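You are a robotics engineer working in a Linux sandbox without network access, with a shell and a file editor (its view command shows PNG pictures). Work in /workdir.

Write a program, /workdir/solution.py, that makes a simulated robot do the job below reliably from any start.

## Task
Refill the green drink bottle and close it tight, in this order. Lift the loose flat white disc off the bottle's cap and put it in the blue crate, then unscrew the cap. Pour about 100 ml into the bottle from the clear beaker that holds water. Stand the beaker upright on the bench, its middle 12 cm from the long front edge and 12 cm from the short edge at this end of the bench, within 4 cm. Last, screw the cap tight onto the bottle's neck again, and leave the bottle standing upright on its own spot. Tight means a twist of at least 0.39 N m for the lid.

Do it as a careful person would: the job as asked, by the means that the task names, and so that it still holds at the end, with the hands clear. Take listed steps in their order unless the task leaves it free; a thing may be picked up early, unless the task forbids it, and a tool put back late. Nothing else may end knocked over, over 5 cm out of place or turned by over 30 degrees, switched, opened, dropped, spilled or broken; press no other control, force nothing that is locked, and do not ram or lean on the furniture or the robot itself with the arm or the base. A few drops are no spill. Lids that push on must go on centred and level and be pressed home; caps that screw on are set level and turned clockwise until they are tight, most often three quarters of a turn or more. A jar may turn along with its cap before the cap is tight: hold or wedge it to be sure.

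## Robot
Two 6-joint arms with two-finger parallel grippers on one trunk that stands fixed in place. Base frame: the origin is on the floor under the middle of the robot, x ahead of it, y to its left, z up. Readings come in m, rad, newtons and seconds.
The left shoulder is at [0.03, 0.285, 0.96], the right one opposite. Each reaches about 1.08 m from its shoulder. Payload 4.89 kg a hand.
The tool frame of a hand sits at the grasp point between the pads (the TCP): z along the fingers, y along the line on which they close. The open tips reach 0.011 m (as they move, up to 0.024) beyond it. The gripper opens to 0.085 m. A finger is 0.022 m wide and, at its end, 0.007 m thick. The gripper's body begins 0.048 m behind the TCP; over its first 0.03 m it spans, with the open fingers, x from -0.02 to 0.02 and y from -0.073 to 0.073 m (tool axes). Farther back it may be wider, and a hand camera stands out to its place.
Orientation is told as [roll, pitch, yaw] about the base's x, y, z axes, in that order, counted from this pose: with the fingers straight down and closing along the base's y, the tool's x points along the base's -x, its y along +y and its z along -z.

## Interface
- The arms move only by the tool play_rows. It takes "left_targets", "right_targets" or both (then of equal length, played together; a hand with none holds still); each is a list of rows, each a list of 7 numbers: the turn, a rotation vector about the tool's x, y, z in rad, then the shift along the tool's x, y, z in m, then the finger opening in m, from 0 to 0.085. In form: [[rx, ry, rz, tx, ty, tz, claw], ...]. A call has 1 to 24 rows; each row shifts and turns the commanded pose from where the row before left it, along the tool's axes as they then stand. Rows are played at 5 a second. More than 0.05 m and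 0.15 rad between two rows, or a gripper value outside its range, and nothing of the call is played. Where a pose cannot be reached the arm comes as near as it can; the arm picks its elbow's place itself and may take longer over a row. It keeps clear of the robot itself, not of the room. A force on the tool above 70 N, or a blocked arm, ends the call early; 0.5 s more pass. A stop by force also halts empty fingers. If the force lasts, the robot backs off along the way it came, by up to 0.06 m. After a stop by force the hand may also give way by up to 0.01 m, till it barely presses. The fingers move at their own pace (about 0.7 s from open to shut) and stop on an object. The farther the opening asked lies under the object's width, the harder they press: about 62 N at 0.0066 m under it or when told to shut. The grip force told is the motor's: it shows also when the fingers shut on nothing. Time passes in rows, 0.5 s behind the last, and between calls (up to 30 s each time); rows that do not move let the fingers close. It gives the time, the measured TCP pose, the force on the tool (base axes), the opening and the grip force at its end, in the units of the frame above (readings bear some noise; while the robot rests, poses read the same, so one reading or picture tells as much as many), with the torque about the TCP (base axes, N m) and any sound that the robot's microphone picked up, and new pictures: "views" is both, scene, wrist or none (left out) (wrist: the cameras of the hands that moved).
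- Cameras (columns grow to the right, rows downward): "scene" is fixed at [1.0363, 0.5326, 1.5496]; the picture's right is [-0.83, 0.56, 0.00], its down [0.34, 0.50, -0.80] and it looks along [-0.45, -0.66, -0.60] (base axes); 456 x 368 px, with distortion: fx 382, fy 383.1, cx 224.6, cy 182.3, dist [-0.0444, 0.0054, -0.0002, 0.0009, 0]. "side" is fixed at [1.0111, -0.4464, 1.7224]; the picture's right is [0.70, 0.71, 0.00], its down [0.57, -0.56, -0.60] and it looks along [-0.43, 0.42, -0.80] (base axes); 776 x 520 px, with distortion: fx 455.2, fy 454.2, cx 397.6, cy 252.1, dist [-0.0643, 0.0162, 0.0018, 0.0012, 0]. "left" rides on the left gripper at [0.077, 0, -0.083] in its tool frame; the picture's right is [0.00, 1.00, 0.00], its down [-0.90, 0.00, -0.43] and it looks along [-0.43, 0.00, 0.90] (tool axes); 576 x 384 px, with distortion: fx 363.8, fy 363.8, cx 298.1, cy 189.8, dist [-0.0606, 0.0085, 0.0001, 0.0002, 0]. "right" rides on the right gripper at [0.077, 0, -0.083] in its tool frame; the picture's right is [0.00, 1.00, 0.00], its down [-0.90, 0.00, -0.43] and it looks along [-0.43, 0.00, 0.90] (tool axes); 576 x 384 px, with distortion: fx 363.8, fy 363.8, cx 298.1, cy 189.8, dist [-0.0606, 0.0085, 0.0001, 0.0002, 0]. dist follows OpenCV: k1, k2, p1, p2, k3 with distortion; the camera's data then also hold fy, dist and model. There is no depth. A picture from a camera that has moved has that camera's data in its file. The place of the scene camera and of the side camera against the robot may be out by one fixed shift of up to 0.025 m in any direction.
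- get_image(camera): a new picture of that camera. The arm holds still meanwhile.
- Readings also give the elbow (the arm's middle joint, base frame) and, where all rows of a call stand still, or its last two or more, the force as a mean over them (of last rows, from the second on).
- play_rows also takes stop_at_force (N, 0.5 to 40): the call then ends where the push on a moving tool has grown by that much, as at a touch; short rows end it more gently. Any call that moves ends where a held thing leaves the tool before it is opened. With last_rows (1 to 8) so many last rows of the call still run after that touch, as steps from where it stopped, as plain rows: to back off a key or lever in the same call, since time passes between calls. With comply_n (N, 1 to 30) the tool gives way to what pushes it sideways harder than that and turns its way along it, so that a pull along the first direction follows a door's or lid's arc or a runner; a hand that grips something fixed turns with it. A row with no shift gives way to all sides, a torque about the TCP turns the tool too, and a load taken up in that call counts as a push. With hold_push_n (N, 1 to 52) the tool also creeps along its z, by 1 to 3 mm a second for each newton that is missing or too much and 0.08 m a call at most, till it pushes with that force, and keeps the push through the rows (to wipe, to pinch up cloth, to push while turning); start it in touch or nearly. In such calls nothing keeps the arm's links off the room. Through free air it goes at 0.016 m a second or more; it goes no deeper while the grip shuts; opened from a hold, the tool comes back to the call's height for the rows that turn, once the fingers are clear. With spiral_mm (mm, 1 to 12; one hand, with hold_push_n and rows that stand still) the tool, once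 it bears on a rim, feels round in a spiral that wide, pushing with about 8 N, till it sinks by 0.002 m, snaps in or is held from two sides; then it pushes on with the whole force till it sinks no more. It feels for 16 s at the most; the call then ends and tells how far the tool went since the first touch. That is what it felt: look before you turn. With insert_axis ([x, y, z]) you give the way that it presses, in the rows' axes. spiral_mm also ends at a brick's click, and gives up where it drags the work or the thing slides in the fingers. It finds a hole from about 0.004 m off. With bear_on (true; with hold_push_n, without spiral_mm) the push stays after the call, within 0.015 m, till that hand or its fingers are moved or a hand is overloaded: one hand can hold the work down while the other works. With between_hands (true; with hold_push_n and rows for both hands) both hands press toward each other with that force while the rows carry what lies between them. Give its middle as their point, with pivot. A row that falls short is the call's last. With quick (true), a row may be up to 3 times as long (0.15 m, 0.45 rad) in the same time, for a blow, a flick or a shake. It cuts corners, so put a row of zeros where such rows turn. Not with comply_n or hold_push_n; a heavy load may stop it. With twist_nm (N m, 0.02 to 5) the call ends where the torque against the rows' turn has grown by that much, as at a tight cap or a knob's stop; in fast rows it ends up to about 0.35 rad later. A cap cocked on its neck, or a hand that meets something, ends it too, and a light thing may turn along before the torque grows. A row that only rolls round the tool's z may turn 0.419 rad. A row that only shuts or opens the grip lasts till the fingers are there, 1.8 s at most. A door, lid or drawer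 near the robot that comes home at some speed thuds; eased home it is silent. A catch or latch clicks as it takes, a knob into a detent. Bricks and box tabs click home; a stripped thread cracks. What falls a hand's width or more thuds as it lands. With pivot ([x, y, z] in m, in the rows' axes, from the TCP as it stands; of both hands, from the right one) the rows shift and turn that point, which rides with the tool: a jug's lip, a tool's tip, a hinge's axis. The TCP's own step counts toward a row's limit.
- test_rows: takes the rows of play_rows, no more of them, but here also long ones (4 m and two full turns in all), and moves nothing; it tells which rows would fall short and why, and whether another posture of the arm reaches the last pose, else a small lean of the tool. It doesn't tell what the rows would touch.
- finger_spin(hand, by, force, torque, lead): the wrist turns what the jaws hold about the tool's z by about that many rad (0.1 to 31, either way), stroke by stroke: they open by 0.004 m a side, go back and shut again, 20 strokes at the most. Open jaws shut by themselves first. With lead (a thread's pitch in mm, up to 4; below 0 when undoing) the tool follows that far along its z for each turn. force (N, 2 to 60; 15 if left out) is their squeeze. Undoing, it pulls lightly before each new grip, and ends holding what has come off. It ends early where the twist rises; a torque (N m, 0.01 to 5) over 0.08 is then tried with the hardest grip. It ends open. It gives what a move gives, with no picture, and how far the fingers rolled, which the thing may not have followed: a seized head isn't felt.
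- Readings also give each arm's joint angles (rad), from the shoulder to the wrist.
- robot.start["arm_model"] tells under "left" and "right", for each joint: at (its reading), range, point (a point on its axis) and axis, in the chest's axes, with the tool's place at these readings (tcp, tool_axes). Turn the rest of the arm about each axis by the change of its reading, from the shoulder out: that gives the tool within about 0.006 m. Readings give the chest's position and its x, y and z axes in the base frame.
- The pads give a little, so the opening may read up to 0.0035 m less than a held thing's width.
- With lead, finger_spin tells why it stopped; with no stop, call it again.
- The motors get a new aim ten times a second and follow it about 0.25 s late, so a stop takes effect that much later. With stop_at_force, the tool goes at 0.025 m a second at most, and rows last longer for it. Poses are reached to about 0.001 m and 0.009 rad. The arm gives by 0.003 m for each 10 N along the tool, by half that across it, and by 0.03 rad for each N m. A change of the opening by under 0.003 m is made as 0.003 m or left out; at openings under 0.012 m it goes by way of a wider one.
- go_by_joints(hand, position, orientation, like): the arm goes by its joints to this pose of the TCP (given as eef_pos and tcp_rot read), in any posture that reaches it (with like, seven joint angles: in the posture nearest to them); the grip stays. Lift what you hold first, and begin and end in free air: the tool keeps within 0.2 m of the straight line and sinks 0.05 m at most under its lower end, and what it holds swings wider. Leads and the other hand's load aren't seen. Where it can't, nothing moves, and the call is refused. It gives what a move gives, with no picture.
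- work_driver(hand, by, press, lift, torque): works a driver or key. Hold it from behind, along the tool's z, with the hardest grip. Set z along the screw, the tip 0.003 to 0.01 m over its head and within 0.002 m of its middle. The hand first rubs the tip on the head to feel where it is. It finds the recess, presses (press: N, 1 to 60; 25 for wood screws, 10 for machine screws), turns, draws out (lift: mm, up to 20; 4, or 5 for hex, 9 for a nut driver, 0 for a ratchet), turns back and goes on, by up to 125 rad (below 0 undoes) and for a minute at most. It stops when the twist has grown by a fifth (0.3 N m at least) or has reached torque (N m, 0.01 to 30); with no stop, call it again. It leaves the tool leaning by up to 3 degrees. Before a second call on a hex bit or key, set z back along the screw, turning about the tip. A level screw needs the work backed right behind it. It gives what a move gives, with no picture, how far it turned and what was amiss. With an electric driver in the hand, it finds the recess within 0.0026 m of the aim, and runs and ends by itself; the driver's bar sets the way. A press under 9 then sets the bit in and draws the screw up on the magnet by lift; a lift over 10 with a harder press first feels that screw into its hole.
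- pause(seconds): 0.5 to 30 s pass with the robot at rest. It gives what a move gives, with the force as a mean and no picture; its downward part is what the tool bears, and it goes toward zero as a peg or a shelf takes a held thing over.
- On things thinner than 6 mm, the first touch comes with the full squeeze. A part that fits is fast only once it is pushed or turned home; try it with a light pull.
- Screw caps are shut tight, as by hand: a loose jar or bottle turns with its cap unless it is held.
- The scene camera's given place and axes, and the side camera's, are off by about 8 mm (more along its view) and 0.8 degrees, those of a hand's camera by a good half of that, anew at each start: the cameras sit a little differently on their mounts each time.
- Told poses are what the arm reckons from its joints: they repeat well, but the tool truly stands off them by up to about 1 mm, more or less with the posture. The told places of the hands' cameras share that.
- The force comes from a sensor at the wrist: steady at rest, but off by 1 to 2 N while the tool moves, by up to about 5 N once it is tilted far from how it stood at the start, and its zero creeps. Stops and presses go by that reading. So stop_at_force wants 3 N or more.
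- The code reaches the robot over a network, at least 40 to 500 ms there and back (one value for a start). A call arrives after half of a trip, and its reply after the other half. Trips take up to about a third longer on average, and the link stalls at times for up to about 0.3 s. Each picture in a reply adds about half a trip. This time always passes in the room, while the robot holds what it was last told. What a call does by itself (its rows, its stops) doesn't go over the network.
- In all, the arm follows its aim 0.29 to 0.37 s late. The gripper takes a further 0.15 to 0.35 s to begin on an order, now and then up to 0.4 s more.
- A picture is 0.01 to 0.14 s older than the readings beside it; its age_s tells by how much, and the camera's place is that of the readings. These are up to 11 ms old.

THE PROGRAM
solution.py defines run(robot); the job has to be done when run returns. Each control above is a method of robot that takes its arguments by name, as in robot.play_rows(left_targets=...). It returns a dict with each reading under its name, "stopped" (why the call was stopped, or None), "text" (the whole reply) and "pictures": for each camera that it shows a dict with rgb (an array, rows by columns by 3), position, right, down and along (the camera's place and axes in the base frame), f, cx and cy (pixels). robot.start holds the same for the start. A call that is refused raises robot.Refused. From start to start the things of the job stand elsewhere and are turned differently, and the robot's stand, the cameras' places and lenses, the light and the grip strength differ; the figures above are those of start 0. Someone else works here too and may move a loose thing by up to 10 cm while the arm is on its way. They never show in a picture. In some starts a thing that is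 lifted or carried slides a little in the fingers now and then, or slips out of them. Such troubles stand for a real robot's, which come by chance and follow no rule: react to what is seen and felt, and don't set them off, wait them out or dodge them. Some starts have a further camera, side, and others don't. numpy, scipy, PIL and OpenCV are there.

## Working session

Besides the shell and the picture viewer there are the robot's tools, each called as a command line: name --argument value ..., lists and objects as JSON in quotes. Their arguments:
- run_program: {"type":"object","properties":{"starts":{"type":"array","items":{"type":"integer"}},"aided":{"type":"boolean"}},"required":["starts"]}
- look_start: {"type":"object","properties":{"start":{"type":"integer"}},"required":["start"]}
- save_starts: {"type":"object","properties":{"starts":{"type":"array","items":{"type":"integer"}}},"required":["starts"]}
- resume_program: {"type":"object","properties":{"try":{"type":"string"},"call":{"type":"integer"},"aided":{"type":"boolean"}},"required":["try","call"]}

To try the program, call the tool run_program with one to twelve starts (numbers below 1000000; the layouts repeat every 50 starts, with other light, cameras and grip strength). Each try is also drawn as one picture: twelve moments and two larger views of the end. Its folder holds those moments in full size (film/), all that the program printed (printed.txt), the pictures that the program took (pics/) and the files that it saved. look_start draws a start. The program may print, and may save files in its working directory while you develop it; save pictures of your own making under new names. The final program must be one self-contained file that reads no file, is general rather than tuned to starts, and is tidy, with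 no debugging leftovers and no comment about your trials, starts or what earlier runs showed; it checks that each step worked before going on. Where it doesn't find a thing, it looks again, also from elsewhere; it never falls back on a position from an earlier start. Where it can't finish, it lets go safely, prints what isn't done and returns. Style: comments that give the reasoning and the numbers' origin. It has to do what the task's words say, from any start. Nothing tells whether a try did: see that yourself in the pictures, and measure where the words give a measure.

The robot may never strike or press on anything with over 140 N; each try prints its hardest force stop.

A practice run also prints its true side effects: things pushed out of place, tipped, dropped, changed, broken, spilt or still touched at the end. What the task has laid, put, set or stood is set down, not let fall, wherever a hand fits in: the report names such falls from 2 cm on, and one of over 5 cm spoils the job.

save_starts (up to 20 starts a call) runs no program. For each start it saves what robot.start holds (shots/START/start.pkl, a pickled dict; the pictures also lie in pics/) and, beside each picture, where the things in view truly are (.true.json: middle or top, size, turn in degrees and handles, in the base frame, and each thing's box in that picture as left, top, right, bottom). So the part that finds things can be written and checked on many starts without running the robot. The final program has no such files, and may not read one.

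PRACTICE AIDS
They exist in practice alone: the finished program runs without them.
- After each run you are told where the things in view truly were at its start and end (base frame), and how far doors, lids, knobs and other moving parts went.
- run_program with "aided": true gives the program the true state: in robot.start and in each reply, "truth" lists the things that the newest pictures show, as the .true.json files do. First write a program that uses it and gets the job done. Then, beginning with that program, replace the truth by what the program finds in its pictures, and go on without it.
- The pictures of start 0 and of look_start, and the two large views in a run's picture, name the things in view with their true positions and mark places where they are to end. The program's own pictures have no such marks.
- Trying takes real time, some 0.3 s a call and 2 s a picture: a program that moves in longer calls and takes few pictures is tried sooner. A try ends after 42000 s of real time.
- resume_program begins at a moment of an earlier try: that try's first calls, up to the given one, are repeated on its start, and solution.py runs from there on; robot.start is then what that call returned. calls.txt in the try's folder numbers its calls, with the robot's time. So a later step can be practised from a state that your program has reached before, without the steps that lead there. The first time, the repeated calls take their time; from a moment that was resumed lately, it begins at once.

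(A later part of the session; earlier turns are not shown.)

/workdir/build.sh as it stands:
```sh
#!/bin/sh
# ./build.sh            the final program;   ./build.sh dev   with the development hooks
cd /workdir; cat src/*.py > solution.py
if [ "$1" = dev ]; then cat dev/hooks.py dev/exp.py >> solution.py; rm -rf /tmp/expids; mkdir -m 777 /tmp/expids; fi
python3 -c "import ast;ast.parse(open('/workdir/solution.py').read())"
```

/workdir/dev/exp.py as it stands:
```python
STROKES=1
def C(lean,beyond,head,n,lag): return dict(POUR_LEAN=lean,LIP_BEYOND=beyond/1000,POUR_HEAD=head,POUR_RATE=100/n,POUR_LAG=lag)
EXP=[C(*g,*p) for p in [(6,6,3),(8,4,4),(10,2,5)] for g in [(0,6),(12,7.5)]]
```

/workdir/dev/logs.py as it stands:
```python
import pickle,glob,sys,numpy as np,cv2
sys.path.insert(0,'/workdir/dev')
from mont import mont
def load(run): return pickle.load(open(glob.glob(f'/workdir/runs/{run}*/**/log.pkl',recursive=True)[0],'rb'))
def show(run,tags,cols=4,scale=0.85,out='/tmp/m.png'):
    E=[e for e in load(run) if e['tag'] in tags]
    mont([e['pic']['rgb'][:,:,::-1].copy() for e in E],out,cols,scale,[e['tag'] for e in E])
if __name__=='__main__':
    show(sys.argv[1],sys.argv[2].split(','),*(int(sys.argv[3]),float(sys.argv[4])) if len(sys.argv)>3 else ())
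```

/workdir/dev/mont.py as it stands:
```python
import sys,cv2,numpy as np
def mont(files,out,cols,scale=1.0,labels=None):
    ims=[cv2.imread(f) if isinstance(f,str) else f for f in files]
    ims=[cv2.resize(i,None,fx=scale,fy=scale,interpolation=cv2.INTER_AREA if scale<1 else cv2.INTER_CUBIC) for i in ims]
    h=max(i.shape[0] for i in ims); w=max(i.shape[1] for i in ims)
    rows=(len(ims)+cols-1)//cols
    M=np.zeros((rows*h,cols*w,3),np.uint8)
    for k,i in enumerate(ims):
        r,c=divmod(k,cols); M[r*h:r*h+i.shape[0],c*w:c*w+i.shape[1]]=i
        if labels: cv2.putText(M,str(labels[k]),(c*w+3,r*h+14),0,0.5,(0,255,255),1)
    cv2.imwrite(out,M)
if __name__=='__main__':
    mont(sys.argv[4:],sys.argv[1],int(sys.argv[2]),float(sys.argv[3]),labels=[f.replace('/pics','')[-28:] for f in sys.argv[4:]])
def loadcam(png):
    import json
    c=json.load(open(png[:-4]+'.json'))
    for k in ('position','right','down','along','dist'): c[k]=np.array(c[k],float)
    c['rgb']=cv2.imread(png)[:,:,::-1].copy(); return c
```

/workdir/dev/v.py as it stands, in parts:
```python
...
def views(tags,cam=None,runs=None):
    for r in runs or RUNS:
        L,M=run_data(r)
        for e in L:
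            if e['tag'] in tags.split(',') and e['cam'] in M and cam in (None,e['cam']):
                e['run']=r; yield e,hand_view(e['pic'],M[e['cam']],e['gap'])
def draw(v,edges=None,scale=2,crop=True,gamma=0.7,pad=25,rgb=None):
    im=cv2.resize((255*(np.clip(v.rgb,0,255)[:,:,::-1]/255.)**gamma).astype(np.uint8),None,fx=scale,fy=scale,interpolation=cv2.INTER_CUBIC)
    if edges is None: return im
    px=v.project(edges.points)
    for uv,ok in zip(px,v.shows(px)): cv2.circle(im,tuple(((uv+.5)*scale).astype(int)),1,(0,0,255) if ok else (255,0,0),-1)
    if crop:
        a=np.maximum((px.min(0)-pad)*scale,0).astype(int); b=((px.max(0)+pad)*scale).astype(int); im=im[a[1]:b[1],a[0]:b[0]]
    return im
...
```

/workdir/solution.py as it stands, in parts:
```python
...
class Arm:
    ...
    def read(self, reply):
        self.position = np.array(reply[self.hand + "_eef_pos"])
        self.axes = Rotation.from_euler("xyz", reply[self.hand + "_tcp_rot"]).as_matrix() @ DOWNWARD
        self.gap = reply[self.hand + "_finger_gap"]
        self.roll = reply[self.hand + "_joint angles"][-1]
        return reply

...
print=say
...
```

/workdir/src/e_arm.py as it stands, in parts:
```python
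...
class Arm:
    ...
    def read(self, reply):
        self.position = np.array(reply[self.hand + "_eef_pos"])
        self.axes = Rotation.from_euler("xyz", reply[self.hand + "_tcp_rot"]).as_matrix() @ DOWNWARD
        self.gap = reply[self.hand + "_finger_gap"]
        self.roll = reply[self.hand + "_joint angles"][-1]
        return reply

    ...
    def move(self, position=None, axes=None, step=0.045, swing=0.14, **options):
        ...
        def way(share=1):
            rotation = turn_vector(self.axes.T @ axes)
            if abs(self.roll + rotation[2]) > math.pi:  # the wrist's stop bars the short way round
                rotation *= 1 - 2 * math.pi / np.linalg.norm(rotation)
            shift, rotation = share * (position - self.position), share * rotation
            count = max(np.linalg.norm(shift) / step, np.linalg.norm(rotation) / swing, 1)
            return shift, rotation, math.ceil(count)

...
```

run_program --starts '[43,27,9,31,35,33,41,11,3,23,5,6]' --aided true

```text
start 43: the program ran to its end; ended at 172 s after 89 calls; force stops 0; side effects: drink/cap is still touched; picture: runs/024_start43/film.png
truly, at the start (base frame, m): plastic lid middle [0.86, -0.115, 1.014], turned -90.0 degrees; sample crate middle [0.621, -0.221, 0.83], turned -99.0 degrees; drink bottle middle [0.86, -0.115, 0.892], turned -35.0 degrees; beaker middle [0.597, 0.061, 0.841], turned -7.0 degrees; lab bench middle [0.927, -1.615, 0.39], turned -90.0 degrees
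truly, at the end (base frame, m): plastic lid middle [0.567, -0.185, 0.789], turned -37.0 degrees; sample crate middle [0.621, -0.221, 0.83], turned -99.0 degrees; drink bottle middle [0.86, -0.113, 0.892], turned -38.0 degrees; beaker middle [0.597, 0.061, 0.841], turned -7.0 degrees; lab bench middle [0.927, -1.615, 0.39], turned -90.0 degrees; lid middle [0.618, 0.137, 1.184], turned 8.0 degrees; sample bag middle [0.698, -0.216, 0.845], turned -9.0 degrees; sample bag middle [0.709, -0.182, 0.848], turned -9.0 degrees; sample bag middle [0.704, -0.253, 0.842], turned -9.0 degrees; sample bag middle [0.712, -0.205, 0.841], turned -9.0 degrees; sample bag middle [0.7, -0.241, 0.837], turned -9.0 degrees; sample bag middle [0.705, -0.167, 0.845], turned -9.0 degrees; sample bag middle [0.689, -0.274, 0.836], turned -9.0 degrees; silica gel packet middle [0.804, -0.412, 0.783], turned -84.0 degrees; test order form middle [0.724, -0.46, 0.78], its own corners [[0.693, -0.564, 0.78], [0.812, -0.523, 0.78], [0.754, -0.357, 0.78], [0.636, -0.397, 0.78]], 100% lying open; lid middle [1.002, -0.297, 0.86], turned -90.0 degrees
   0.0 EXP 5 {'POUR_LEAN': 12, 'LIP_BEYOND': 0.0075, 'POUR_HEAD': 10, 'POUR_RATE': 50.0, 'POUR_LAG': 5}
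 141.7 Trying again: the left arm can't reach [0.8 0.2 1.1].
 144.1 Trying again: the left arm can't reach [0.8 0.2 1.1].
 146.5 Trying again: the left arm can't reach [0.8 0.2 1.1].
 149.0 Stopped: the left arm can't reach [0.8 0.2 1.1].
 149.0 Not done: unscrew the cap; pour the water; stand the beaker at its goal; screw the cap tight; stand the bottle on its spot.
 151.4 While letting go: the left arm can't reach [0.8 0.2 1.1].

start 27: the program ran to its end; ended at 189 s after 101 calls; force stops 0; side effects: none; picture: runs/024_start27/film.png
truly, at the start (base frame, m): plastic lid middle [0.91, -0.115, 1.014], turned -90.0 degrees; sample crate middle [0.671, -0.221, 0.83], turned -99.0 degrees; drink bottle middle [0.91, -0.115, 0.892], turned -35.0 degrees; beaker middle [0.551, 0.045, 0.841], turned 131.0 degrees; lab bench middle [0.977, -1.615, 0.39], turned -90.0 degrees
truly, at the end (base frame, m): plastic lid middle [0.62, -0.183, 0.789], turned -34.0 degrees; sample crate middle [0.671, -0.221, 0.83], turned -99.0 degrees; drink bottle middle [0.912, -0.114, 0.892], turned -36.0 degrees; beaker middle [0.551, 0.045, 0.841], turned 131.0 degrees; lab bench middle [0.977, -1.615, 0.39], turned -90.0 degrees; sample bag middle [0.748, -0.217, 0.845], turned -9.0 degrees; sample bag middle [0.76, -0.182, 0.848], turned -9.0 degrees; sample bag middle [0.754, -0.253, 0.842], turned -9.0 degrees; sample bag middle [0.762, -0.205, 0.841], turned -9.0 degrees; sample bag middle [0.75, -0.241, 0.837], turned -9.0 degrees; sample bag middle [0.756, -0.167, 0.845], turned -9.0 degrees; sample bag middle [0.739, -0.274, 0.836], turned -9.0 degrees; silica gel packet middle [0.854, -0.412, 0.783], turned -84.0 degrees; test order form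 middle [0.774, -0.46, 0.78], its own corners [[0.743, -0.564, 0.78], [0.862, -0.523, 0.78], [0.804, -0.357, 0.78], [0.686, -0.397, 0.78]], 100% lying open; lid middle [1.052, -0.297, 0.86], turned -90.0 degrees; monitor middle [1.134, -0.376, 1.035], turned -90.0 degrees
   0.0 EXP 11 {'POUR_LEAN': 12, 'LIP_BEYOND': 0.0075, 'POUR_HEAD': 10, 'POUR_RATE': 50.0, 'POUR_LAG': 5}
 151.9 Trying again: the left arm can't reach [0.6 0.1 1.2].
 157.3 Trying again: the left arm can't reach [0.6 0.1 1.2].
 162.6 Trying again: the left arm can't reach [0.6 0.1 1.2].
 167.8 Stopped: the left arm can't reach [0.6 0.1 1.2].
 167.8 Not done: pour the water; stand the beaker at its goal; screw the cap tight; stand the bottle on its spot.
 170.0 While letting go: the left arm can't reach [0.7 0.1 1.3].

start 9: the program ran to its end; ended at 162 s after 86 calls; force stops 0; side effects: drink/cap is still touched; picture: runs/024_start9/film.png
truly, at the start (base frame, m): plastic lid middle [0.91, -0.115, 1.014], turned -90.0 degrees; sample crate middle [0.671, -0.221, 0.83], turned -99.0 degrees; drink bottle middle [0.91, -0.115, 0.892], turned -35.0 degrees; beaker middle [0.623, -0.007, 0.841], turned -180.0 degrees; lab bench middle [0.977, -1.615, 0.39], turned -90.0 degrees
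truly, at the end (base frame, m): plastic lid middle [0.617, -0.183, 0.789], turned -33.0 degrees; sample crate middle [0.671, -0.221, 0.83], turned -99.0 degrees; drink bottle middle [0.909, -0.116, 0.892], turned -36.0 degrees; beaker middle [0.623, -0.007, 0.841], turned -180.0 degrees; lab bench middle [0.977, -1.615, 0.39], turned -90.0 degrees; lid middle [0.617, 0.115, 1.179], turned 6.0 degrees; sample bag middle [0.748, -0.216, 0.845], turned -9.0 degrees; sample bag middle [0.759, -0.182, 0.848], turned -9.0 degrees; sample bag middle [0.754, -0.253, 0.842], turned -9.0 degrees; sample bag middle [0.762, -0.205, 0.841], turned -9.0 degrees; sample bag middle [0.75, -0.241, 0.837], turned -9.0 degrees; sample bag middle [0.755, -0.167, 0.845], turned -9.0 degrees; sample bag middle [0.739, -0.274, 0.836], turned -9.0 degrees; silica gel packet middle [0.854, -0.412, 0.783], turned -84.0 degrees; test order form middle [0.774, -0.46, 0.78], its own corners [[0.743, -0.564, 0.78], [0.862, -0.523, 0.78], [0.804, -0.357, 0.78], [0.686, -0.397, 0.78]], 100% lying open; lid middle [1.052, -0.297, 0.86], turned -90.0 degrees
   0.0 EXP 0 {'POUR_LEAN': 0, 'LIP_BEYOND': 0.006, 'POUR_HEAD': 6, 'POUR_RATE': 16.666666666666668, 'POUR_LAG': 3}
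 137.0 Trying again: the left arm can't reach [0.8 0.1 1.1].
 138.3 Trying again: the left arm can't reach [0.8 0.1 1.1].
 139.5 Trying again: the left arm can't reach [0.8 0.1 1.1].
 140.7 Stopped: the left arm can't reach [0.8 0.1 1.1].
 140.7 Not done: unscrew the cap; pour the water; stand the beaker at its goal; screw the cap tight; stand the bottle on its spot.
 141.9 While letting go: the left arm can't reach [0.8 0.1 1.1].

start 31: the program ran to its end; ended at 163 s after 85 calls; force stops 0; side effects: drink/cap is still touched; picture: runs/024_start31/film.png
truly, at the start (base frame, m): plastic lid middle [0.96, -0.115, 1.014], turned -90.0 degrees; sample crate middle [0.721, -0.221, 0.83], turned -99.0 degrees; drink bottle middle [0.96, -0.115, 0.892], turned -35.0 degrees; beaker middle [0.628, 0.023, 0.841], turned -170.0 degrees; lab bench middle [1.027, -1.615, 0.39], turned -90.0 degrees
truly, at the end (base frame, m): plastic lid middle [0.668, -0.184, 0.789], turned -33.0 degrees; sample crate middle [0.721, -0.221, 0.83], turned -99.0 degrees; drink bottle middle [0.962, -0.114, 0.892], turned -36.0 degrees; beaker middle [0.628, 0.023, 0.841], turned -170.0 degrees; lab bench middle [1.027, -1.615, 0.39], turned -90.0 degrees; lid middle [0.607, 0.135, 1.189], turned 9.0 degrees; sample bag middle [0.798, -0.217, 0.845], turned -9.0 degrees; sample bag middle [0.809, -0.182, 0.848], turned -9.0 degrees; sample bag middle [0.804, -0.253, 0.842], turned -9.0 degrees; sample bag middle [0.812, -0.205, 0.841], turned -9.0 degrees; sample bag middle [0.8, -0.241, 0.837], turned -9.0 degrees; sample bag middle [0.805, -0.167, 0.845], turned -9.0 degrees; sample bag middle [0.789, -0.274, 0.836], turned -9.0 degrees; silica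 gel packet middle [0.904, -0.412, 0.783], turned -84.0 degrees; test order form middle [0.824, -0.46, 0.78], its own corners [[0.793, -0.564, 0.78], [0.912, -0.523, 0.78], [0.854, -0.357, 0.78], [0.736, -0.397, 0.78]], 100% lying open; lid middle [1.102, -0.297, 0.86], turned -90.0 degrees
   0.0 EXP 10 {'POUR_LEAN': 0, 'LIP_BEYOND': 0.006, 'POUR_HEAD': 10, 'POUR_RATE': 50.0, 'POUR_LAG': 5}
 134.3 Trying again: the left arm can't reach [0.8 0.2 1.1].
 136.6 Trying again: the left arm can't reach [0.8 0.2 1.1].
 138.9 Trying again: the left arm can't reach [0.8 0.2 1.1].
 141.4 Stopped: the left arm can't reach [0.8 0.2 1.1].
 141.4 Not done: unscrew the cap; pour the water; stand the beaker at its goal; screw the cap tight; stand the bottle on its spot.
 143.7 While letting go: the left arm can't reach [0.8 0.2 1.1].

start 35: the program ran to its end; ended at 167 s after 91 calls; force stops 0; side effects: drink/cap is still touched; picture: runs/024_start35/film.png
truly, at the start (base frame, m): plastic lid middle [0.91, -0.115, 1.014], turned -90.0 degrees; sample crate middle [0.659, -0.208, 0.83], turned -105.0 degrees; drink bottle middle [0.91, -0.115, 0.892], turned -35.0 degrees; beaker middle [0.766, 0.029, 0.841], turned -168.0 degrees; lab bench middle [0.977, -1.615, 0.39], turned -90.0 degrees
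truly, at the end (base frame, m): plastic lid middle [0.607, -0.168, 0.789], turned -42.0 degrees; sample crate middle [0.659, -0.208, 0.83], turned -105.0 degrees; drink bottle middle [0.91, -0.113, 0.892], turned -40.0 degrees; beaker middle [0.766, 0.029, 0.841], turned -168.0 degrees; lab bench middle [0.977, -1.615, 0.39], turned -90.0 degrees; lid middle [0.622, 0.141, 1.178], turned 9.0 degrees; sample bag middle [0.735, -0.213, 0.843], turned -15.0 degrees; sample bag middle [0.751, -0.178, 0.848], turned -15.0 degrees; sample bag middle [0.737, -0.252, 0.841], turned -15.0 degrees; sample bag middle [0.751, -0.201, 0.841], turned -15.0 degrees; sample bag middle [0.735, -0.238, 0.836], turned -15.0 degrees; sample bag middle [0.748, -0.163, 0.845], turned -15.0 degrees; sample bag middle [0.72, -0.271, 0.835], turned -15.0 degrees; silica gel packet middle [0.854, -0.412, 0.783], turned -84.0 degrees; test order form middle [0.774, -0.46, 0.78], its own corners [[0.743, -0.564, 0.78], [0.862, -0.523, 0.78], [0.804, -0.357, 0.78], [0.686, -0.397, 0.78]], 100% lying open; lid middle [1.052, -0.297, 0.86], turned -90.0 degrees
   0.0 EXP 7 {'POUR_LEAN': 12, 'LIP_BEYOND': 0.0075, 'POUR_HEAD': 6, 'POUR_RATE': 16.666666666666668, 'POUR_LAG': 3}
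 135.0 Trying again: the left arm can't reach [0.8 0.2 1.1].
 137.3 Trying again: the left arm can't reach [0.8 0.2 1.1].
 139.9 Trying again: the left arm can't reach [0.8 0.2 1.1].
 142.2 Stopped: the left arm can't reach [0.8 0.2 1.1].
 142.2 Not done: unscrew the cap; pour the water; stand the beaker at its goal; screw the cap tight; stand the bottle on its spot.
 144.5 While letting go: the left arm can't reach [0.8 0.2 1.1].

start 33: the program ran to its end; ended at 186 s after 90 calls; force stops 0; side effects: drink/cap is still touched; picture: runs/024_start33/film.png
truly, at the start (base frame, m): plastic lid middle [0.86, -0.065, 1.014], turned -90.0 degrees; sample crate middle [0.637, -0.172, 0.83], turned -97.0 degrees; drink bottle middle [0.86, -0.065, 0.892], turned -35.0 degrees; beaker middle [0.588, 0.036, 0.841], turned 176.0 degrees; lab bench middle [0.927, -1.565, 0.39], turned -90.0 degrees
truly, at the end (base frame, m): plastic lid middle [0.581, -0.137, 0.789], turned -32.0 degrees; sample crate middle [0.637, -0.172, 0.83], turned -97.0 degrees; drink bottle middle [0.86, -0.065, 0.892], turned -37.0 degrees; beaker middle [0.588, 0.036, 0.841], turned 176.0 degrees; lab bench middle [0.927, -1.565, 0.39], turned -90.0 degrees; lid middle [0.62, 0.144, 1.178], turned 9.0 degrees; sample bag middle [0.713, -0.166, 0.844], turned -7.0 degrees; sample bag middle [0.724, -0.129, 0.848], turned -7.0 degrees; sample bag middle [0.727, -0.153, 0.841], turned -7.0 degrees; sample bag middle [0.72, -0.209, 0.838], turned -7.0 degrees; sample bag middle [0.719, -0.115, 0.845], turned -7.0 degrees; sample bag middle [0.716, -0.195, 0.834], turned -7.0 degrees; sample bag middle [0.705, -0.232, 0.832], turned -7.0 degrees; silica gel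 packet middle [0.804, -0.362, 0.783], turned -84.0 degrees; test order form middle [0.724, -0.41, 0.78], its own corners [[0.693, -0.514, 0.78], [0.812, -0.473, 0.78], [0.754, -0.307, 0.78], [0.636, -0.347, 0.78]], 100% lying open; lid middle [1.002, -0.247, 0.86], turned -90.0 degrees
   0.0 EXP 4 {'POUR_LEAN': 0, 'LIP_BEYOND': 0.006, 'POUR_HEAD': 10, 'POUR_RATE': 50.0, 'POUR_LAG': 5}
 152.5 Trying again: the left arm can't reach [0.8 0.2 1.1].
 155.3 Trying again: the left arm can't reach [0.8 0.2 1.1].
 158.0 Trying again: the left arm can't reach [0.8 0.2 1.1].
 160.7 Stopped: the left arm can't reach [0.8 0.2 1.1].
 160.7 Not done: unscrew the cap; pour the water; stand the beaker at its goal; screw the cap tight; stand the bottle on its spot.
 163.5 While letting go: the left arm can't reach [0.8 0.2 1.1].

start 41: the program ran to its end; ended at 163 s after 86 calls; force stops 0; side effects: drink/cap is still touched; picture: runs/024_start41/film.png
truly, at the start (base frame, m): plastic lid middle [0.91, -0.065, 1.014], turned -90.0 degrees; sample crate middle [0.671, -0.171, 0.83], turned -99.0 degrees; drink bottle middle [0.91, -0.065, 0.892], turned -35.0 degrees; beaker middle [0.874, 0.241, 0.841], turned 21.0 degrees; lab bench middle [0.977, -1.565, 0.39], turned -90.0 degrees
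truly, at the end (base frame, m): plastic lid middle [0.617, -0.135, 0.789], turned -34.0 degrees; sample crate middle [0.671, -0.171, 0.83], turned -99.0 degrees; drink bottle middle [0.911, -0.065, 0.892], turned -40.0 degrees; beaker middle [0.874, 0.241, 0.841], turned 21.0 degrees; lab bench middle [0.977, -1.565, 0.39], turned -90.0 degrees; lid middle [0.603, 0.107, 1.19], turned 2.0 degrees; sample bag middle [0.759, -0.132, 0.848], turned -9.0 degrees; sample bag middle [0.746, -0.172, 0.841], turned -9.0 degrees; sample bag middle [0.761, -0.157, 0.84], turned -9.0 degrees; sample bag middle [0.755, -0.117, 0.845], turned -9.0 degrees; sample bag middle [0.752, -0.212, 0.839], turned -9.0 degrees; sample bag middle [0.748, -0.199, 0.834], turned -9.0 degrees; sample bag middle [0.737, -0.234, 0.833], turned -9.0 degrees; silica gel packet middle [0.854, -0.362, 0.783], turned -84.0 degrees; test order form middle [0.774, -0.41, 0.78], its own corners [[0.743, -0.514, 0.78], [0.862, -0.473, 0.78], [0.804, -0.307, 0.78], [0.686, -0.347, 0.78]], 100% lying open; lid middle [1.052, -0.247, 0.86], turned -90.0 degrees
   0.0 EXP 3 {'POUR_LEAN': 12, 'LIP_BEYOND': 0.0075, 'POUR_HEAD': 8, 'POUR_RATE': 25.0, 'POUR_LAG': 4}
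 136.2 Trying again: the left arm can't reach [0.8 0.1 1.1].
 137.4 Trying again: the left arm can't reach [0.8 0.1 1.1].
 138.6 Trying again: the left arm can't reach [0.8 0.1 1.1].
 139.8 Stopped: the left arm can't reach [0.8 0.1 1.1].
 139.8 Not done: unscrew the cap; pour the water; stand the beaker at its goal; screw the cap tight; stand the bottle on its spot.
 141.1 While letting go: the left arm can't reach [0.8 0.1 1.1].

start 11: the program ran to its end; ended at 164 s after 83 calls; force stops 0; side effects: drink/cap is still touched; picture: runs/024_start11/film.png
truly, at the start (base frame, m): plastic lid middle [0.91, -0.065, 1.014], turned -90.0 degrees; sample crate middle [0.671, -0.171, 0.83], turned -99.0 degrees; drink bottle middle [0.91, -0.065, 0.892], turned -35.0 degrees; beaker middle [0.659, 0.269, 0.841], turned -147.0 degrees; lab bench middle [0.977, -1.565, 0.39], turned -90.0 degrees
truly, at the end (base frame, m): plastic lid middle [0.619, -0.132, 0.789], turned -34.0 degrees; sample crate middle [0.671, -0.171, 0.83], turned -99.0 degrees; drink bottle middle [0.91, -0.065, 0.892], turned -40.0 degrees; beaker middle [0.659, 0.269, 0.841], turned -147.0 degrees; lab bench middle [0.977, -1.565, 0.39], turned -90.0 degrees; lid middle [0.604, 0.106, 1.188], turned 2.0 degrees; sample bag middle [0.748, -0.166, 0.845], turned -9.0 degrees; sample bag middle [0.759, -0.132, 0.848], turned -9.0 degrees; sample bag middle [0.754, -0.203, 0.842], turned -9.0 degrees; sample bag middle [0.762, -0.155, 0.841], turned -9.0 degrees; sample bag middle [0.75, -0.191, 0.837], turned -9.0 degrees; sample bag middle [0.755, -0.117, 0.845], turned -9.0 degrees; sample bag middle [0.739, -0.224, 0.836], turned -9.0 degrees; silica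 gel packet middle [0.854, -0.362, 0.783], turned -84.0 degrees; test order form middle [0.774, -0.41, 0.78], its own corners [[0.743, -0.514, 0.78], [0.862, -0.473, 0.78], [0.804, -0.307, 0.78], [0.686, -0.347, 0.78]], 100% lying open; lid middle [1.052, -0.247, 0.86], turned -90.0 degrees
   0.0 EXP 8 {'POUR_LEAN': 0, 'LIP_BEYOND': 0.006, 'POUR_HEAD': 8, 'POUR_RATE': 25.0, 'POUR_LAG': 4}
 138.3 Trying again: the left arm can't reach [0.8 0.1 1.1].
 139.6 Trying again: the left arm can't reach [0.8 0.1 1.1].
 140.8 Trying again: the left arm can't reach [0.8 0.1 1.1].
 142.1 Stopped: the left arm can't reach [0.8 0.1 1.1].
 142.1 Not done: unscrew the cap; pour the water; stand the beaker at its goal; screw the cap tight; stand the bottle on its spot.
 143.3 While letting go: the left arm can't reach [0.8 0.1 1.1].

start 3: the program ran to its end; ended at 198 s after 83 calls; force stops 0; side effects: drink/cap is still touched; picture: runs/024_start3/film.png
truly, at the start (base frame, m): plastic lid middle [0.91, -0.065, 1.014], turned -90.0 degrees; sample crate middle [0.628, -0.158, 0.83], turned -94.0 degrees; drink bottle middle [0.91, -0.065, 0.892], turned -35.0 degrees; beaker middle [0.6, 0.057, 0.841], turned -100.0 degrees; lab bench middle [0.977, -1.565, 0.39], turned -90.0 degrees
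truly, at the end (base frame, m): plastic lid middle [0.567, -0.125, 0.789], turned -28.0 degrees; sample crate middle [0.628, -0.158, 0.83], turned -94.0 degrees; drink bottle middle [0.91, -0.064, 0.892], turned -36.0 degrees; beaker middle [0.6, 0.057, 0.841], turned -100.0 degrees; lab bench middle [0.977, -1.565, 0.39], turned -90.0 degrees; lid middle [0.625, 0.138, 1.178], turned 9.0 degrees; sample bag middle [0.714, -0.183, 0.842], turned -4.0 degrees; sample bag middle [0.704, -0.147, 0.845], turned -4.0 degrees; sample bag middle [0.713, -0.111, 0.848], turned -4.0 degrees; sample bag middle [0.717, -0.134, 0.841], turned -4.0 degrees; sample bag middle [0.708, -0.171, 0.837], turned -4.0 degrees; sample bag middle [0.7, -0.205, 0.836], turned -4.0 degrees; sample bag middle [0.708, -0.097, 0.845], turned -4.0 degrees; silica gel packet middle [0.854, -0.362, 0.783], turned -84.0 degrees; test order form middle [0.774, -0.41, 0.78], its own corners [[0.743, -0.514, 0.78], [0.862, -0.473, 0.78], [0.804, -0.307, 0.78], [0.686, -0.347, 0.78]], 100% lying open; lid middle [1.052, -0.247, 0.86], turned -90.0 degrees
   0.0 EXP 6 {'POUR_LEAN': 0, 'LIP_BEYOND': 0.006, 'POUR_HEAD': 6, 'POUR_RATE': 16.666666666666668, 'POUR_LAG': 3}
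 163.9 Trying again: the left arm can't reach [0.8 0.2 1.1].
 165.6 Trying again: the left arm can't reach [0.8 0.2 1.1].
 167.3 Trying again: the left arm can't reach [0.8 0.2 1.1].
 168.9 Stopped: the left arm can't reach [0.8 0.2 1.1].
 168.9 Not done: unscrew the cap; pour the water; stand the beaker at its goal; screw the cap tight; stand the bottle on its spot.
 170.7 While letting go: the left arm can't reach [0.8 0.2 1.1].

start 23: the program ran to its end; ended at 185 s after 93 calls; force stops 0; side effects: drink/cap is still touched; picture: runs/024_start23/film.png
truly, at the start (base frame, m): plastic lid middle [0.86, -0.115, 1.014], turned -90.0 degrees; sample crate middle [0.6, -0.162, 0.83], turned -106.0 degrees; drink bottle middle [0.86, -0.115, 0.892], turned -35.0 degrees; beaker middle [0.736, 0.181, 0.841], turned 5.0 degrees; lab bench middle [0.927, -1.615, 0.39], turned -90.0 degrees
truly, at the end (base frame, m): plastic lid middle [0.553, -0.117, 0.789], turned -40.0 degrees; sample crate middle [0.6, -0.162, 0.83], turned -106.0 degrees; drink bottle middle [0.862, -0.114, 0.892], turned -35.0 degrees; beaker middle [0.736, 0.181, 0.841], turned 5.0 degrees; lab bench middle [0.927, -1.615, 0.39], turned -90.0 degrees; lid middle [0.611, 0.108, 1.181], turned 7.0 degrees; sample bag middle [0.678, -0.204, 0.842], turned -16.0 degrees; sample bag middle [0.677, -0.167, 0.845], turned -16.0 degrees; sample bag middle [0.676, -0.191, 0.837], turned -16.0 degrees; sample bag middle [0.661, -0.223, 0.836], turned -16.0 degrees; sample bag middle [0.692, -0.158, 0.841], turned -16.0 degrees; sample bag middle [0.692, -0.134, 0.848], turned -16.0 degrees; sample bag middle [0.691, -0.119, 0.845], turned -16.0 degrees; silica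 gel packet middle [0.804, -0.412, 0.783], turned -84.0 degrees; test order form middle [0.724, -0.46, 0.78], its own corners [[0.693, -0.564, 0.78], [0.812, -0.523, 0.78], [0.754, -0.357, 0.78], [0.636, -0.397, 0.78]], 100% lying open; lid middle [1.002, -0.297, 0.86], turned -90.0 degrees
   0.0 EXP 9 {'POUR_LEAN': 12, 'LIP_BEYOND': 0.0075, 'POUR_HEAD': 8, 'POUR_RATE': 25.0, 'POUR_LAG': 4}
 152.3 Trying again: the left arm can't reach [0.7 0.  1.1].
 154.9 Trying again: the left arm can't reach [0.7 0.  1.1].
 157.7 Trying again: the left arm can't reach [0.7 0.  1.1].
 160.3 Stopped: the left arm can't reach [0.7 0.  1.1].
 160.3 Not done: unscrew the cap; pour the water; stand the beaker at its goal; screw the cap tight; stand the bottle on its spot.
 163.0 While letting go: the left arm can't reach [0.7 0.  1.1].

start 5: the program ran to its end; ended at 172 s after 82 calls; force stops 0; side effects: drink/cap is still touched; picture: runs/024_start5/film.png
truly, at the start (base frame, m): plastic lid middle [0.91, -0.065, 1.014], turned -90.0 degrees; sample crate middle [0.623, -0.151, 0.83], turned -84.0 degrees; drink bottle middle [0.91, -0.065, 0.892], turned -35.0 degrees; beaker middle [0.832, 0.248, 0.841], turned -136.0 degrees; lab bench middle [0.977, -1.565, 0.39], turned -90.0 degrees
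truly, at the end (base frame, m): plastic lid middle [0.56, -0.126, 0.789], turned -19.0 degrees; sample crate middle [0.623, -0.151, 0.83], turned -84.0 degrees; drink bottle middle [0.911, -0.065, 0.892], turned -37.0 degrees; beaker middle [0.832, 0.248, 0.841], turned -136.0 degrees; lab bench middle [0.977, -1.565, 0.39], turned -90.0 degrees; lid middle [0.603, 0.11, 1.189], turned 6.0 degrees; sample bag middle [0.711, -0.16, 0.842], turned 6.0 degrees; sample bag middle [0.696, -0.127, 0.845], turned 6.0 degrees; sample bag middle [0.704, -0.149, 0.837], turned 6.0 degrees; sample bag middle [0.702, -0.184, 0.836], turned 6.0 degrees; sample bag middle [0.706, -0.112, 0.841], turned 6.0 degrees; sample bag middle [0.698, -0.09, 0.848], turned 6.0 degrees; sample bag middle [0.69, -0.077, 0.845], turned 6.0 degrees; silica gel packet middle [0.854, -0.362, 0.783], turned -84.0 degrees; test order form middle [0.774, -0.41, 0.78], its own corners [[0.743, -0.514, 0.78], [0.862, -0.473, 0.78], [0.804, -0.307, 0.78], [0.686, -0.347, 0.78]], 100% lying open; lid middle [1.052, -0.247, 0.86], turned -90.0 degrees
   0.0 EXP 2 {'POUR_LEAN': 0, 'LIP_BEYOND': 0.006, 'POUR_HEAD': 8, 'POUR_RATE': 25.0, 'POUR_LAG': 4}
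 143.6 Trying again: the left arm can't reach [0.8 0.1 1.1].
 144.9 Trying again: the left arm can't reach [0.8 0.1 1.1].
 146.3 Trying again: the left arm can't reach [0.8 0.1 1.1].
 147.6 Stopped: the left arm can't reach [0.8 0.1 1.1].
 147.6 Not done: unscrew the cap; pour the water; stand the beaker at its goal; screw the cap tight; stand the bottle on its spot.
 149.0 While letting go: the left arm can't reach [0.8 0.1 1.1].

start 6: the program ran to its end; ended at 194 s after 86 calls; force stops 0; side effects: drink/cap is still touched; picture: runs/024_start6/film.png
truly, at the start (base frame, m): plastic lid middle [0.86, -0.115, 1.014], turned -90.0 degrees; sample crate middle [0.617, -0.167, 0.83], turned -108.0 degrees; drink bottle middle [0.86, -0.115, 0.892], turned -35.0 degrees; beaker middle [0.609, 0.223, 0.841], turned 116.0 degrees; lab bench middle [0.927, -1.615, 0.39], turned -90.0 degrees; sample bag middle [0.675, -0.23, 0.836], turned -18.0 degrees; sample bag middle [0.694, -0.212, 0.842], turned -18.0 degrees; sample bag middle [0.693, -0.175, 0.845], turned -18.0 degrees; sample bag middle [0.692, -0.199, 0.837], turned -18.0 degrees; sample bag middle [0.71, -0.142, 0.848], turned -18.0 degrees; sample bag middle [0.709, -0.166, 0.841], turned -18.0 degrees; sample bag middle [0.709, -0.127, 0.845], turned -18.0 degrees
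truly, at the end (base frame, m): plastic lid middle [0.569, -0.121, 0.789], turned -42.0 degrees; sample crate middle [0.617, -0.167, 0.83], turned -108.0 degrees; drink bottle middle [0.86, -0.114, 0.892], turned -37.0 degrees; beaker middle [0.609, 0.223, 0.841], turned 116.0 degrees; lab bench middle [0.927, -1.615, 0.39], turned -90.0 degrees; lid middle [0.622, 0.128, 1.179], turned 8.0 degrees; sample bag middle [0.694, -0.212, 0.842], turned -18.0 degrees; sample bag middle [0.693, -0.175, 0.845], turned -18.0 degrees; sample bag middle [0.692, -0.199, 0.837], turned -18.0 degrees; sample bag middle [0.675, -0.23, 0.836], turned -18.0 degrees; sample bag middle [0.709, -0.166, 0.841], turned -18.0 degrees; sample bag middle [0.71, -0.142, 0.848], turned -18.0 degrees; sample bag middle [0.709, -0.127, 0.845], turned -18.0 degrees; silica gel packet middle [0.804, -0.412, 0.783], turned -84.0 degrees; test order form middle [0.724, -0.46, 0.78], its own corners [[0.693, -0.564, 0.78], [0.812, -0.523, 0.78], [0.754, -0.357, 0.78], [0.636, -0.397, 0.78]], 100% lying open; lid middle [1.002, -0.297, 0.86], turned -90.0 degrees
   0.0 EXP 1 {'POUR_LEAN': 12, 'LIP_BEYOND': 0.0075, 'POUR_HEAD': 6, 'POUR_RATE': 16.666666666666668, 'POUR_LAG': 3}
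 162.3 Trying again: the left arm can't reach [0.8 0.2 1.1].
 163.9 Trying again: the left arm can't reach [0.8 0.2 1.1].
 165.4 Trying again: the left arm can't reach [0.8 0.2 1.1].
 167.0 Stopped: the left arm can't reach [0.8 0.2 1.1].
 167.0 Not done: unscrew the cap; pour the water; stand the beaker at its goal; screw the cap tight; stand the bottle on its spot.
 168.6 While letting go: the left arm can't reach [0.8 0.2 1.1].
```

```bash
cd /workdir && sed -n 48,70p runs/024_start11/calls.txt | cut -c1-60 | tr '\n' ';'; grep finger_spin runs/024_start11/log.txt | cut -c1-300; cat src/[a-e]_*.py > solution.py; cat >> solution.py <<'E'
def run(robot):
    a=Arm.__new__(Arm); a.robot,a.hand,a.opening,a.load=robot,'left',0.02,None
    r=a.read(robot.start); print(r['left_joint angles'],r['left_tcp_rot'],a.position)
    print([j['range'] for j in robot.start['arm_model']['left']['joints']] if 'arm_model' in robot.start and 'joints' in robot.start['arm_model']['left'] else robot.start.get('arm_model',{}).get('left'))
    for s in (1,-1,-1):
        r=robot.play_rows(left_targets=[[0,0,s*0.14,0,0,0,0.02]]*3,views='none'); print(s,r['left_joint angles'],r['left_tcp_rot'],r['stopped'])
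E
```

```text
48 83.4 s play_rows;49 84.3 s play_rows;50 84.4 s get_image;51 85.1 s get_image;52 87.9 s play_rows;53 88.0 s get_image;54 89.0 s play_rows;55 89.9 s play_rows;56 92.0 s play_rows;57 93.7 s play_rows;58 127.9 s finger_spin;59 129.1 s play_rows;60 131.2 s play_rows;61 133.3 s play_rows;62 136.4 s play_rows;63 138.3 s play_rows;64 139.6 s play_rows;65 140.8 s play_rows;66 142.1 s play_rows;67 143.3 s play_rows;68 143.4 s test_rows;69 144.3 s play_rows;70 144.4 s test_rows; 127.9    unscrew/<genexpr>/spin finger_spin {'hand': 'left', 'by': -12, 'force': 40, 'lead': -4} it has come off its thread and is still held p [ 580.6  101.3 1169.3] F [-0.3, 1.2, -0.3] M -0.03 -6.475
```

resume_program --try "runs/024_start11" --call 62

```text
start 11: the program ran to its end; ended at 140 s after 3 calls; force stops 0; side effects: drink was pushed out of place; drink is still touched; drink/cap is still touched; picture: runs/025_start11/film.png
truly, at the start (base frame, m): plastic lid middle [0.91, -0.065, 1.014], turned -90.0 degrees; sample crate middle [0.671, -0.171, 0.83], turned -99.0 degrees; drink bottle middle [0.91, -0.065, 0.892], turned -35.0 degrees; beaker middle [0.659, 0.269, 0.841], turned -147.0 degrees; lab bench middle [0.977, -1.565, 0.39], turned -90.0 degrees
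truly, at the end (base frame, m): plastic lid middle [0.619, -0.132, 0.789], turned -34.0 degrees; sample crate middle [0.671, -0.171, 0.83], turned -99.0 degrees; drink bottle middle [0.543, -0.218, 1.046], turned -40.0 degrees; beaker middle [0.659, 0.269, 0.841], turned -147.0 degrees; lab bench middle [0.977, -1.565, 0.39], turned -90.0 degrees; lid middle [0.581, 0.1, 1.204], turned 0.0 degrees; sample bag middle [0.739, -0.224, 0.836], turned -9.0 degrees; sample bag middle [0.748, -0.166, 0.845], turned -9.0 degrees; sample bag middle [0.754, -0.203, 0.842], turned -9.0 degrees; sample bag middle [0.75, -0.191, 0.837], turned -9.0 degrees; sample bag middle [0.759, -0.132, 0.848], turned -9.0 degrees; sample bag middle [0.762, -0.155, 0.841], turned -9.0 degrees; sample bag middle [0.755, -0.117, 0.845], turned -9.0 degrees; sample bag middle [0.588, -0.442, 0.783], turned 2.0 degrees; sample bag middle [0.661, -0.445, 0.783], turned 2.0 degrees; sample bag middle [0.632, -0.488, 0.79], turned -6.0 degrees
[0.325, 0.276, 0.0, 1.054, 1.323, 1.56, 2.642] [0.012, -0.002, 2.318] [0.5807 0.1012 1.2191]
{'at': [0.32847, -0.24574, 0.0, 1.34006, 1.09432, 1.57115, 0.32934], 'range': [[-2.96706, 2.96706], [-1.65806, 1.95477], [0.0, 0.0], [0.03491, 2.86234], [-1.15192, 4.76475], [-2.96706, 2.96706], [-3.05433, 3.05433]], 'point': [[0.06, 0.42, 0.0], [0.0155, 0.2894, 0.0], [0.0155, 0.2894, 0.0], [-0.0401, 0.4467, 0.4122], [0.2896, 0.3343, 0.592], [0.2487, 0.2141, 0.592], [0.3433, 0.1819, 0.492]], 'axis': [[0.0, 0.0, -1.0], [0.3226, 0.9465, 0.0], [0.0, 0.0, 0.0], [0.3226, 0.9465, 0.0], [-0.3226, -0.9465, 0.0], [0.9465, -0.3226, -0.0002], [0.0001, -0.0004, 1.0]], 'slides': [False, False, False, False, False, False, False], 'tcp': [0.3433, 0.182, 0.3499], 'tool_axes': [[-1.0, -0.0008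, 0.0001], [-0.0008, 1.0, 0.0004], [-0.0001, 0.0004, -1.0]]}
1 [0.326, 0.279, 0.0, 1.051, 1.318, 1.564, 2.224] [0.012, -0.002, 1.899] None
-1 [0.325, 0.276, 0.0, 1.054, 1.323, 1.56, 2.642] [0.012, -0.002, 2.32] None
-1 [0.323, 0.272, 0.0, 1.061, 1.33, 1.559, 3.061] [0.012, -0.002, 2.738] None
```

```bash
cd /workdir && sed -i 's/if abs(self.roll + rotation\[2\]) > math.pi:/if abs(self.roll + rotation[2]) > math.pi:/; s/self.roll = reply\[self.hand + "_joint angles"\]\[-1\]/self.roll = -reply[self.hand + "_joint angles"][-1]  # about the tool'"'"'s z/' src/e_arm.py && grep -n "self.roll" src/e_arm.py && ./build.sh dev
```

```text
36:        self.roll = -reply[self.hand + "_joint angles"][-1]  # about the tool's z
75:            if abs(self.roll + rotation[2]) > math.pi:  # the wrist's stop bars the short way round
```

run_program --starts '[27,9]' --aided true

```text
start 27: the program ran to its end; ended at 222 s after 116 calls; force stops 0; side effects: drink was pushed out of place; drink is still touched; water jug is still touched; picture: runs/026_start27/film.png
truly, at the start (base frame, m): plastic lid middle [0.91, -0.115, 1.014], turned -90.0 degrees; sample crate middle [0.671, -0.221, 0.83], turned -99.0 degrees; drink bottle middle [0.91, -0.115, 0.892], turned -35.0 degrees; beaker middle [0.551, 0.045, 0.841], turned 131.0 degrees; lab bench middle [0.977, -1.615, 0.39], turned -90.0 degrees
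truly, at the end (base frame, m): plastic lid middle [0.618, -0.182, 0.789], turned -33.0 degrees; sample crate middle [0.671, -0.221, 0.83], turned -99.0 degrees; drink bottle middle [0.546, -0.216, 1.056], turned -37.0 degrees; beaker middle [0.617, 0.147, 1.026], turned 130.0 degrees; lab bench middle [0.977, -1.615, 0.39], turned -90.0 degrees; lid middle [0.728, 0.047, 0.788], turned -33.0 degrees; sample bag middle [0.748, -0.216, 0.845], turned -9.0 degrees; sample bag middle [0.739, -0.274, 0.836], turned -9.0 degrees; sample bag middle [0.759, -0.182, 0.848], turned -9.0 degrees; sample bag middle [0.75, -0.241, 0.837], turned -9.0 degrees; sample bag middle [0.754, -0.253, 0.842], turned -9.0 degrees; sample bag middle [0.756, -0.167, 0.845], turned -9.0 degrees; sample bag middle [0.762, -0.205, 0.841], turned -9.0 degrees; drinking glass middle [0.889, 0.071, 0.838], turned -90.0 degrees; sample bag middle [0.588, -0.492, 0.783], turned 2.0 degrees; sample bag middle [0.661, -0.495, 0.783], turned 2.0 degrees
   0.0 EXP 0 {'POUR_LEAN': 0, 'LIP_BEYOND': 0.006, 'POUR_HEAD': 6, 'POUR_RATE': 16.666666666666668, 'POUR_LAG': 3}
 200.2 STROKE weighed 68 of 100 water 312 onset 54.0
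 217.5 POURED gone 88 weighed 68

start 9: the program ran to its end; ended at 219 s after 130 calls; force stops 0; side effects: drink/cap is still touched; picture: runs/026_start9/film.png
truly, at the start (base frame, m): plastic lid middle [0.91, -0.115, 1.014], turned -90.0 degrees; sample crate middle [0.671, -0.221, 0.83], turned -99.0 degrees; drink bottle middle [0.91, -0.115, 0.892], turned -35.0 degrees; beaker middle [0.623, -0.007, 0.841], turned -180.0 degrees; lab bench middle [0.977, -1.615, 0.39], turned -90.0 degrees
truly, at the end (base frame, m): plastic lid middle [0.616, -0.184, 0.789], turned -33.0 degrees; sample crate middle [0.671, -0.221, 0.83], turned -99.0 degrees; drink bottle middle [0.91, -0.115, 0.892], turned -36.0 degrees; beaker middle [0.623, -0.007, 0.841], turned -180.0 degrees; lab bench middle [0.977, -1.615, 0.39], turned -90.0 degrees; lid middle [0.767, 0.126, 0.812], turned 146.0 degrees; drinking glass middle [0.889, 0.071, 0.838], turned -90.0 degrees; sample bag middle [0.748, -0.216, 0.845], turned -9.0 degrees; sample bag middle [0.759, -0.182, 0.848], turned -9.0 degrees; sample bag middle [0.754, -0.253, 0.842], turned -9.0 degrees; sample bag middle [0.762, -0.205, 0.841], turned -9.0 degrees; sample bag middle [0.75, -0.241, 0.837], turned -9.0 degrees; sample bag middle [0.755, -0.167, 0.845], turned -9.0 degrees; sample bag middle [0.739, -0.274, 0.836], turned -9.0 degrees; silica gel packet middle [0.854, -0.412, 0.783], turned -84.0 degrees; cotton wad middle [1.043, -0.148, 0.824]
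   0.0 EXP 1 {'POUR_LEAN': 12, 'LIP_BEYOND': 0.0075, 'POUR_HEAD': 6, 'POUR_RATE': 16.666666666666668, 'POUR_LAG': 3}
 151.1 Trying again: the cap hasn't met the bench where it should.
 162.6 Trying again: the cap hasn't met the bench where it should.
 174.2 Trying again: the cap hasn't met the bench where it should.
 185.4 Stopped: the cap hasn't met the bench where it should.
 185.4 Not done: unscrew the cap; pour the water; stand the beaker at its goal; screw the cap tight; stand the bottle on its spot.
 198.7 While letting go: the cap hasn't met the bench where it should.
```

```bash
cd /workdir && grep -E "lay_cap" runs/026_start9/log.txt | cut -c1-260 | head -12; grep -E "pour|STROKE" runs/026_start27/log.txt | cut -c1-200; cat > /tmp/a.py <<'E'
exec(open('/workdir/dev/v.py').read())
ims=[draw(v,scale=1) for e,v in views('lay_cap','left',['026_start9'])][:2]
ims+=[draw(v,scale=1) for e,v in views('pour/pour_once,pour/pour_once/stroke','right',['026_start27'])]
ims+=[draw(v,scale=1) for e,v in views('pour/gauge','left',['026_start27'])]
mont(ims,'/tmp/m.png',2,1)
E
python3 /tmp/a.py
```

```text
 145.7    held lay_cap cap 0.97 moved [ -0.3  -0.  -10.6] [-0.5  0.  -0. ] err [ 0.  -0.1  0.4] tilt 0.9 1
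 147.9    held lay_cap cap 0.97 moved [ 0. -0. -0.] [ 0.1 -0.3  0. ] err [ 0.  -0.1  1.3] tilt 0.1 2
 151.1    lay_cap play_rows {'stop_at_force': 4} stopped in row 5 (left hand): the force on the tool changed  p [766.9 126.6 803.1] F [0.2, -0.7, 0.1] M 0.0 
 158.6    held lay_cap cap 0.96 moved [ 0.  -0.  -1.9] [ 0.4 -0.3  0. ] err [ 0.2 -0.3  1.4] tilt 0.6 2
 162.6    lay_cap play_rows {'stop_at_force': 4} stopped in row 5 (left hand): the force on the tool changed  p [767.3 125.8 803.6] F [0.4, -0.4, 0.2] M 0.03 
 169.2    held lay_cap cap 0.98 moved [ 0.1 -0.  -4.1] [ 0.8 -0.   0. ] err [-0.  -0.5  0.7] tilt 1.1 3
 170.4    held lay_cap cap 0.98 moved [-0.  0.  0.] [0. 0. 0.] err [ 0.4 -0.9  1.1] tilt 0.2 2
 174.2    lay_cap play_rows {'stop_at_force': 4} stopped in row 3 (left hand): the force on the tool changed  p [767.6 126.6 803.8] F [-0.1, -0.4, 0.1] M -0.01 
 181.7    held lay_cap cap 0.96 moved [ 0.  0. -0.] [-0.   0.1 -0. ] err [ 0.  -0.1  1.3] tilt 0.5 2
 185.4    lay_cap play_rows {'stop_at_force': 4} stopped in row 3 (left hand): the force on the tool changed  p [766.7 125.8 803.6] F [-0.1, -0.2, 0.1] M 0.0 
 192.9    held let_go/lay_cap cap 0.98 moved [ 0.1 -0.  -6.3] [ 1.5 -0.1  0.1] err [ 0.4 -0.6  0.9] tilt 1.6 3
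 195.0    held let_go/lay_cap cap 0.98 moved [-0.  0.  0.] [0.  0.2 0. ] err [-0.3  0.2  1.7] tilt 0.2 2
 155.9    find pour/pick_beaker/locate_beaker GLASS [887.4  70.8 780. ] 0.88
 155.9    find pour/pick_beaker/locate_beaker BEAKER [-0.5 -1.  -0.1] 0.77
 159.3    find pour/pick_beaker BEAKER [-0.1  0.  -0.2] 0.69
 161.2    find pour/pick_beaker BEAKER [ 0.1  0.1 -1.2] 0.65
 168.8    held pour/pick_beaker/gauge beaker 0.68 moved [ 0.6  0.2 -1.1] [-0.5 -0.2 -0. ] err [-0.8 -0.3 -0.1] tilt 0.5 0
 178.8    held pour/pour_once beaker 0.83 moved [-0.3  0.1  0.1] [0.5 0.2 0. ] err [-0.2  0.2  0.3] tilt 25.4 25
 185.9    held pour/pour_once/present_bottle bottle 0.92 moved [-0.1  0.  -0.1] [ 0.1 -0.   0.2] err [-0.2 -0.4  0.4] tilt 0.4 0
 191.0    held pour/pour_once/stroke beaker 0.78 moved [-0.3 -0.2  0.2] [-0.2 -0.2 -0. ] err [-0.2 -0.4 -0. ] tilt 44.7 45
 200.2 STROKE weighed 68 of 100 water 312 onset 54.0
 217.5    held pour/hold_over_goal beaker 0.77 moved [-0.2 -0.2 -0. ] [-0.  -0.3 -0. ] err [ 0.3  0.1 -0.5] tilt 0.5 0
 217.5    held pour/gauge beaker 0.78 moved [-0. -0. -0.] [-0. -0. -0.] err [ 0.3  0.  -0.5] tilt 0.5 0
```

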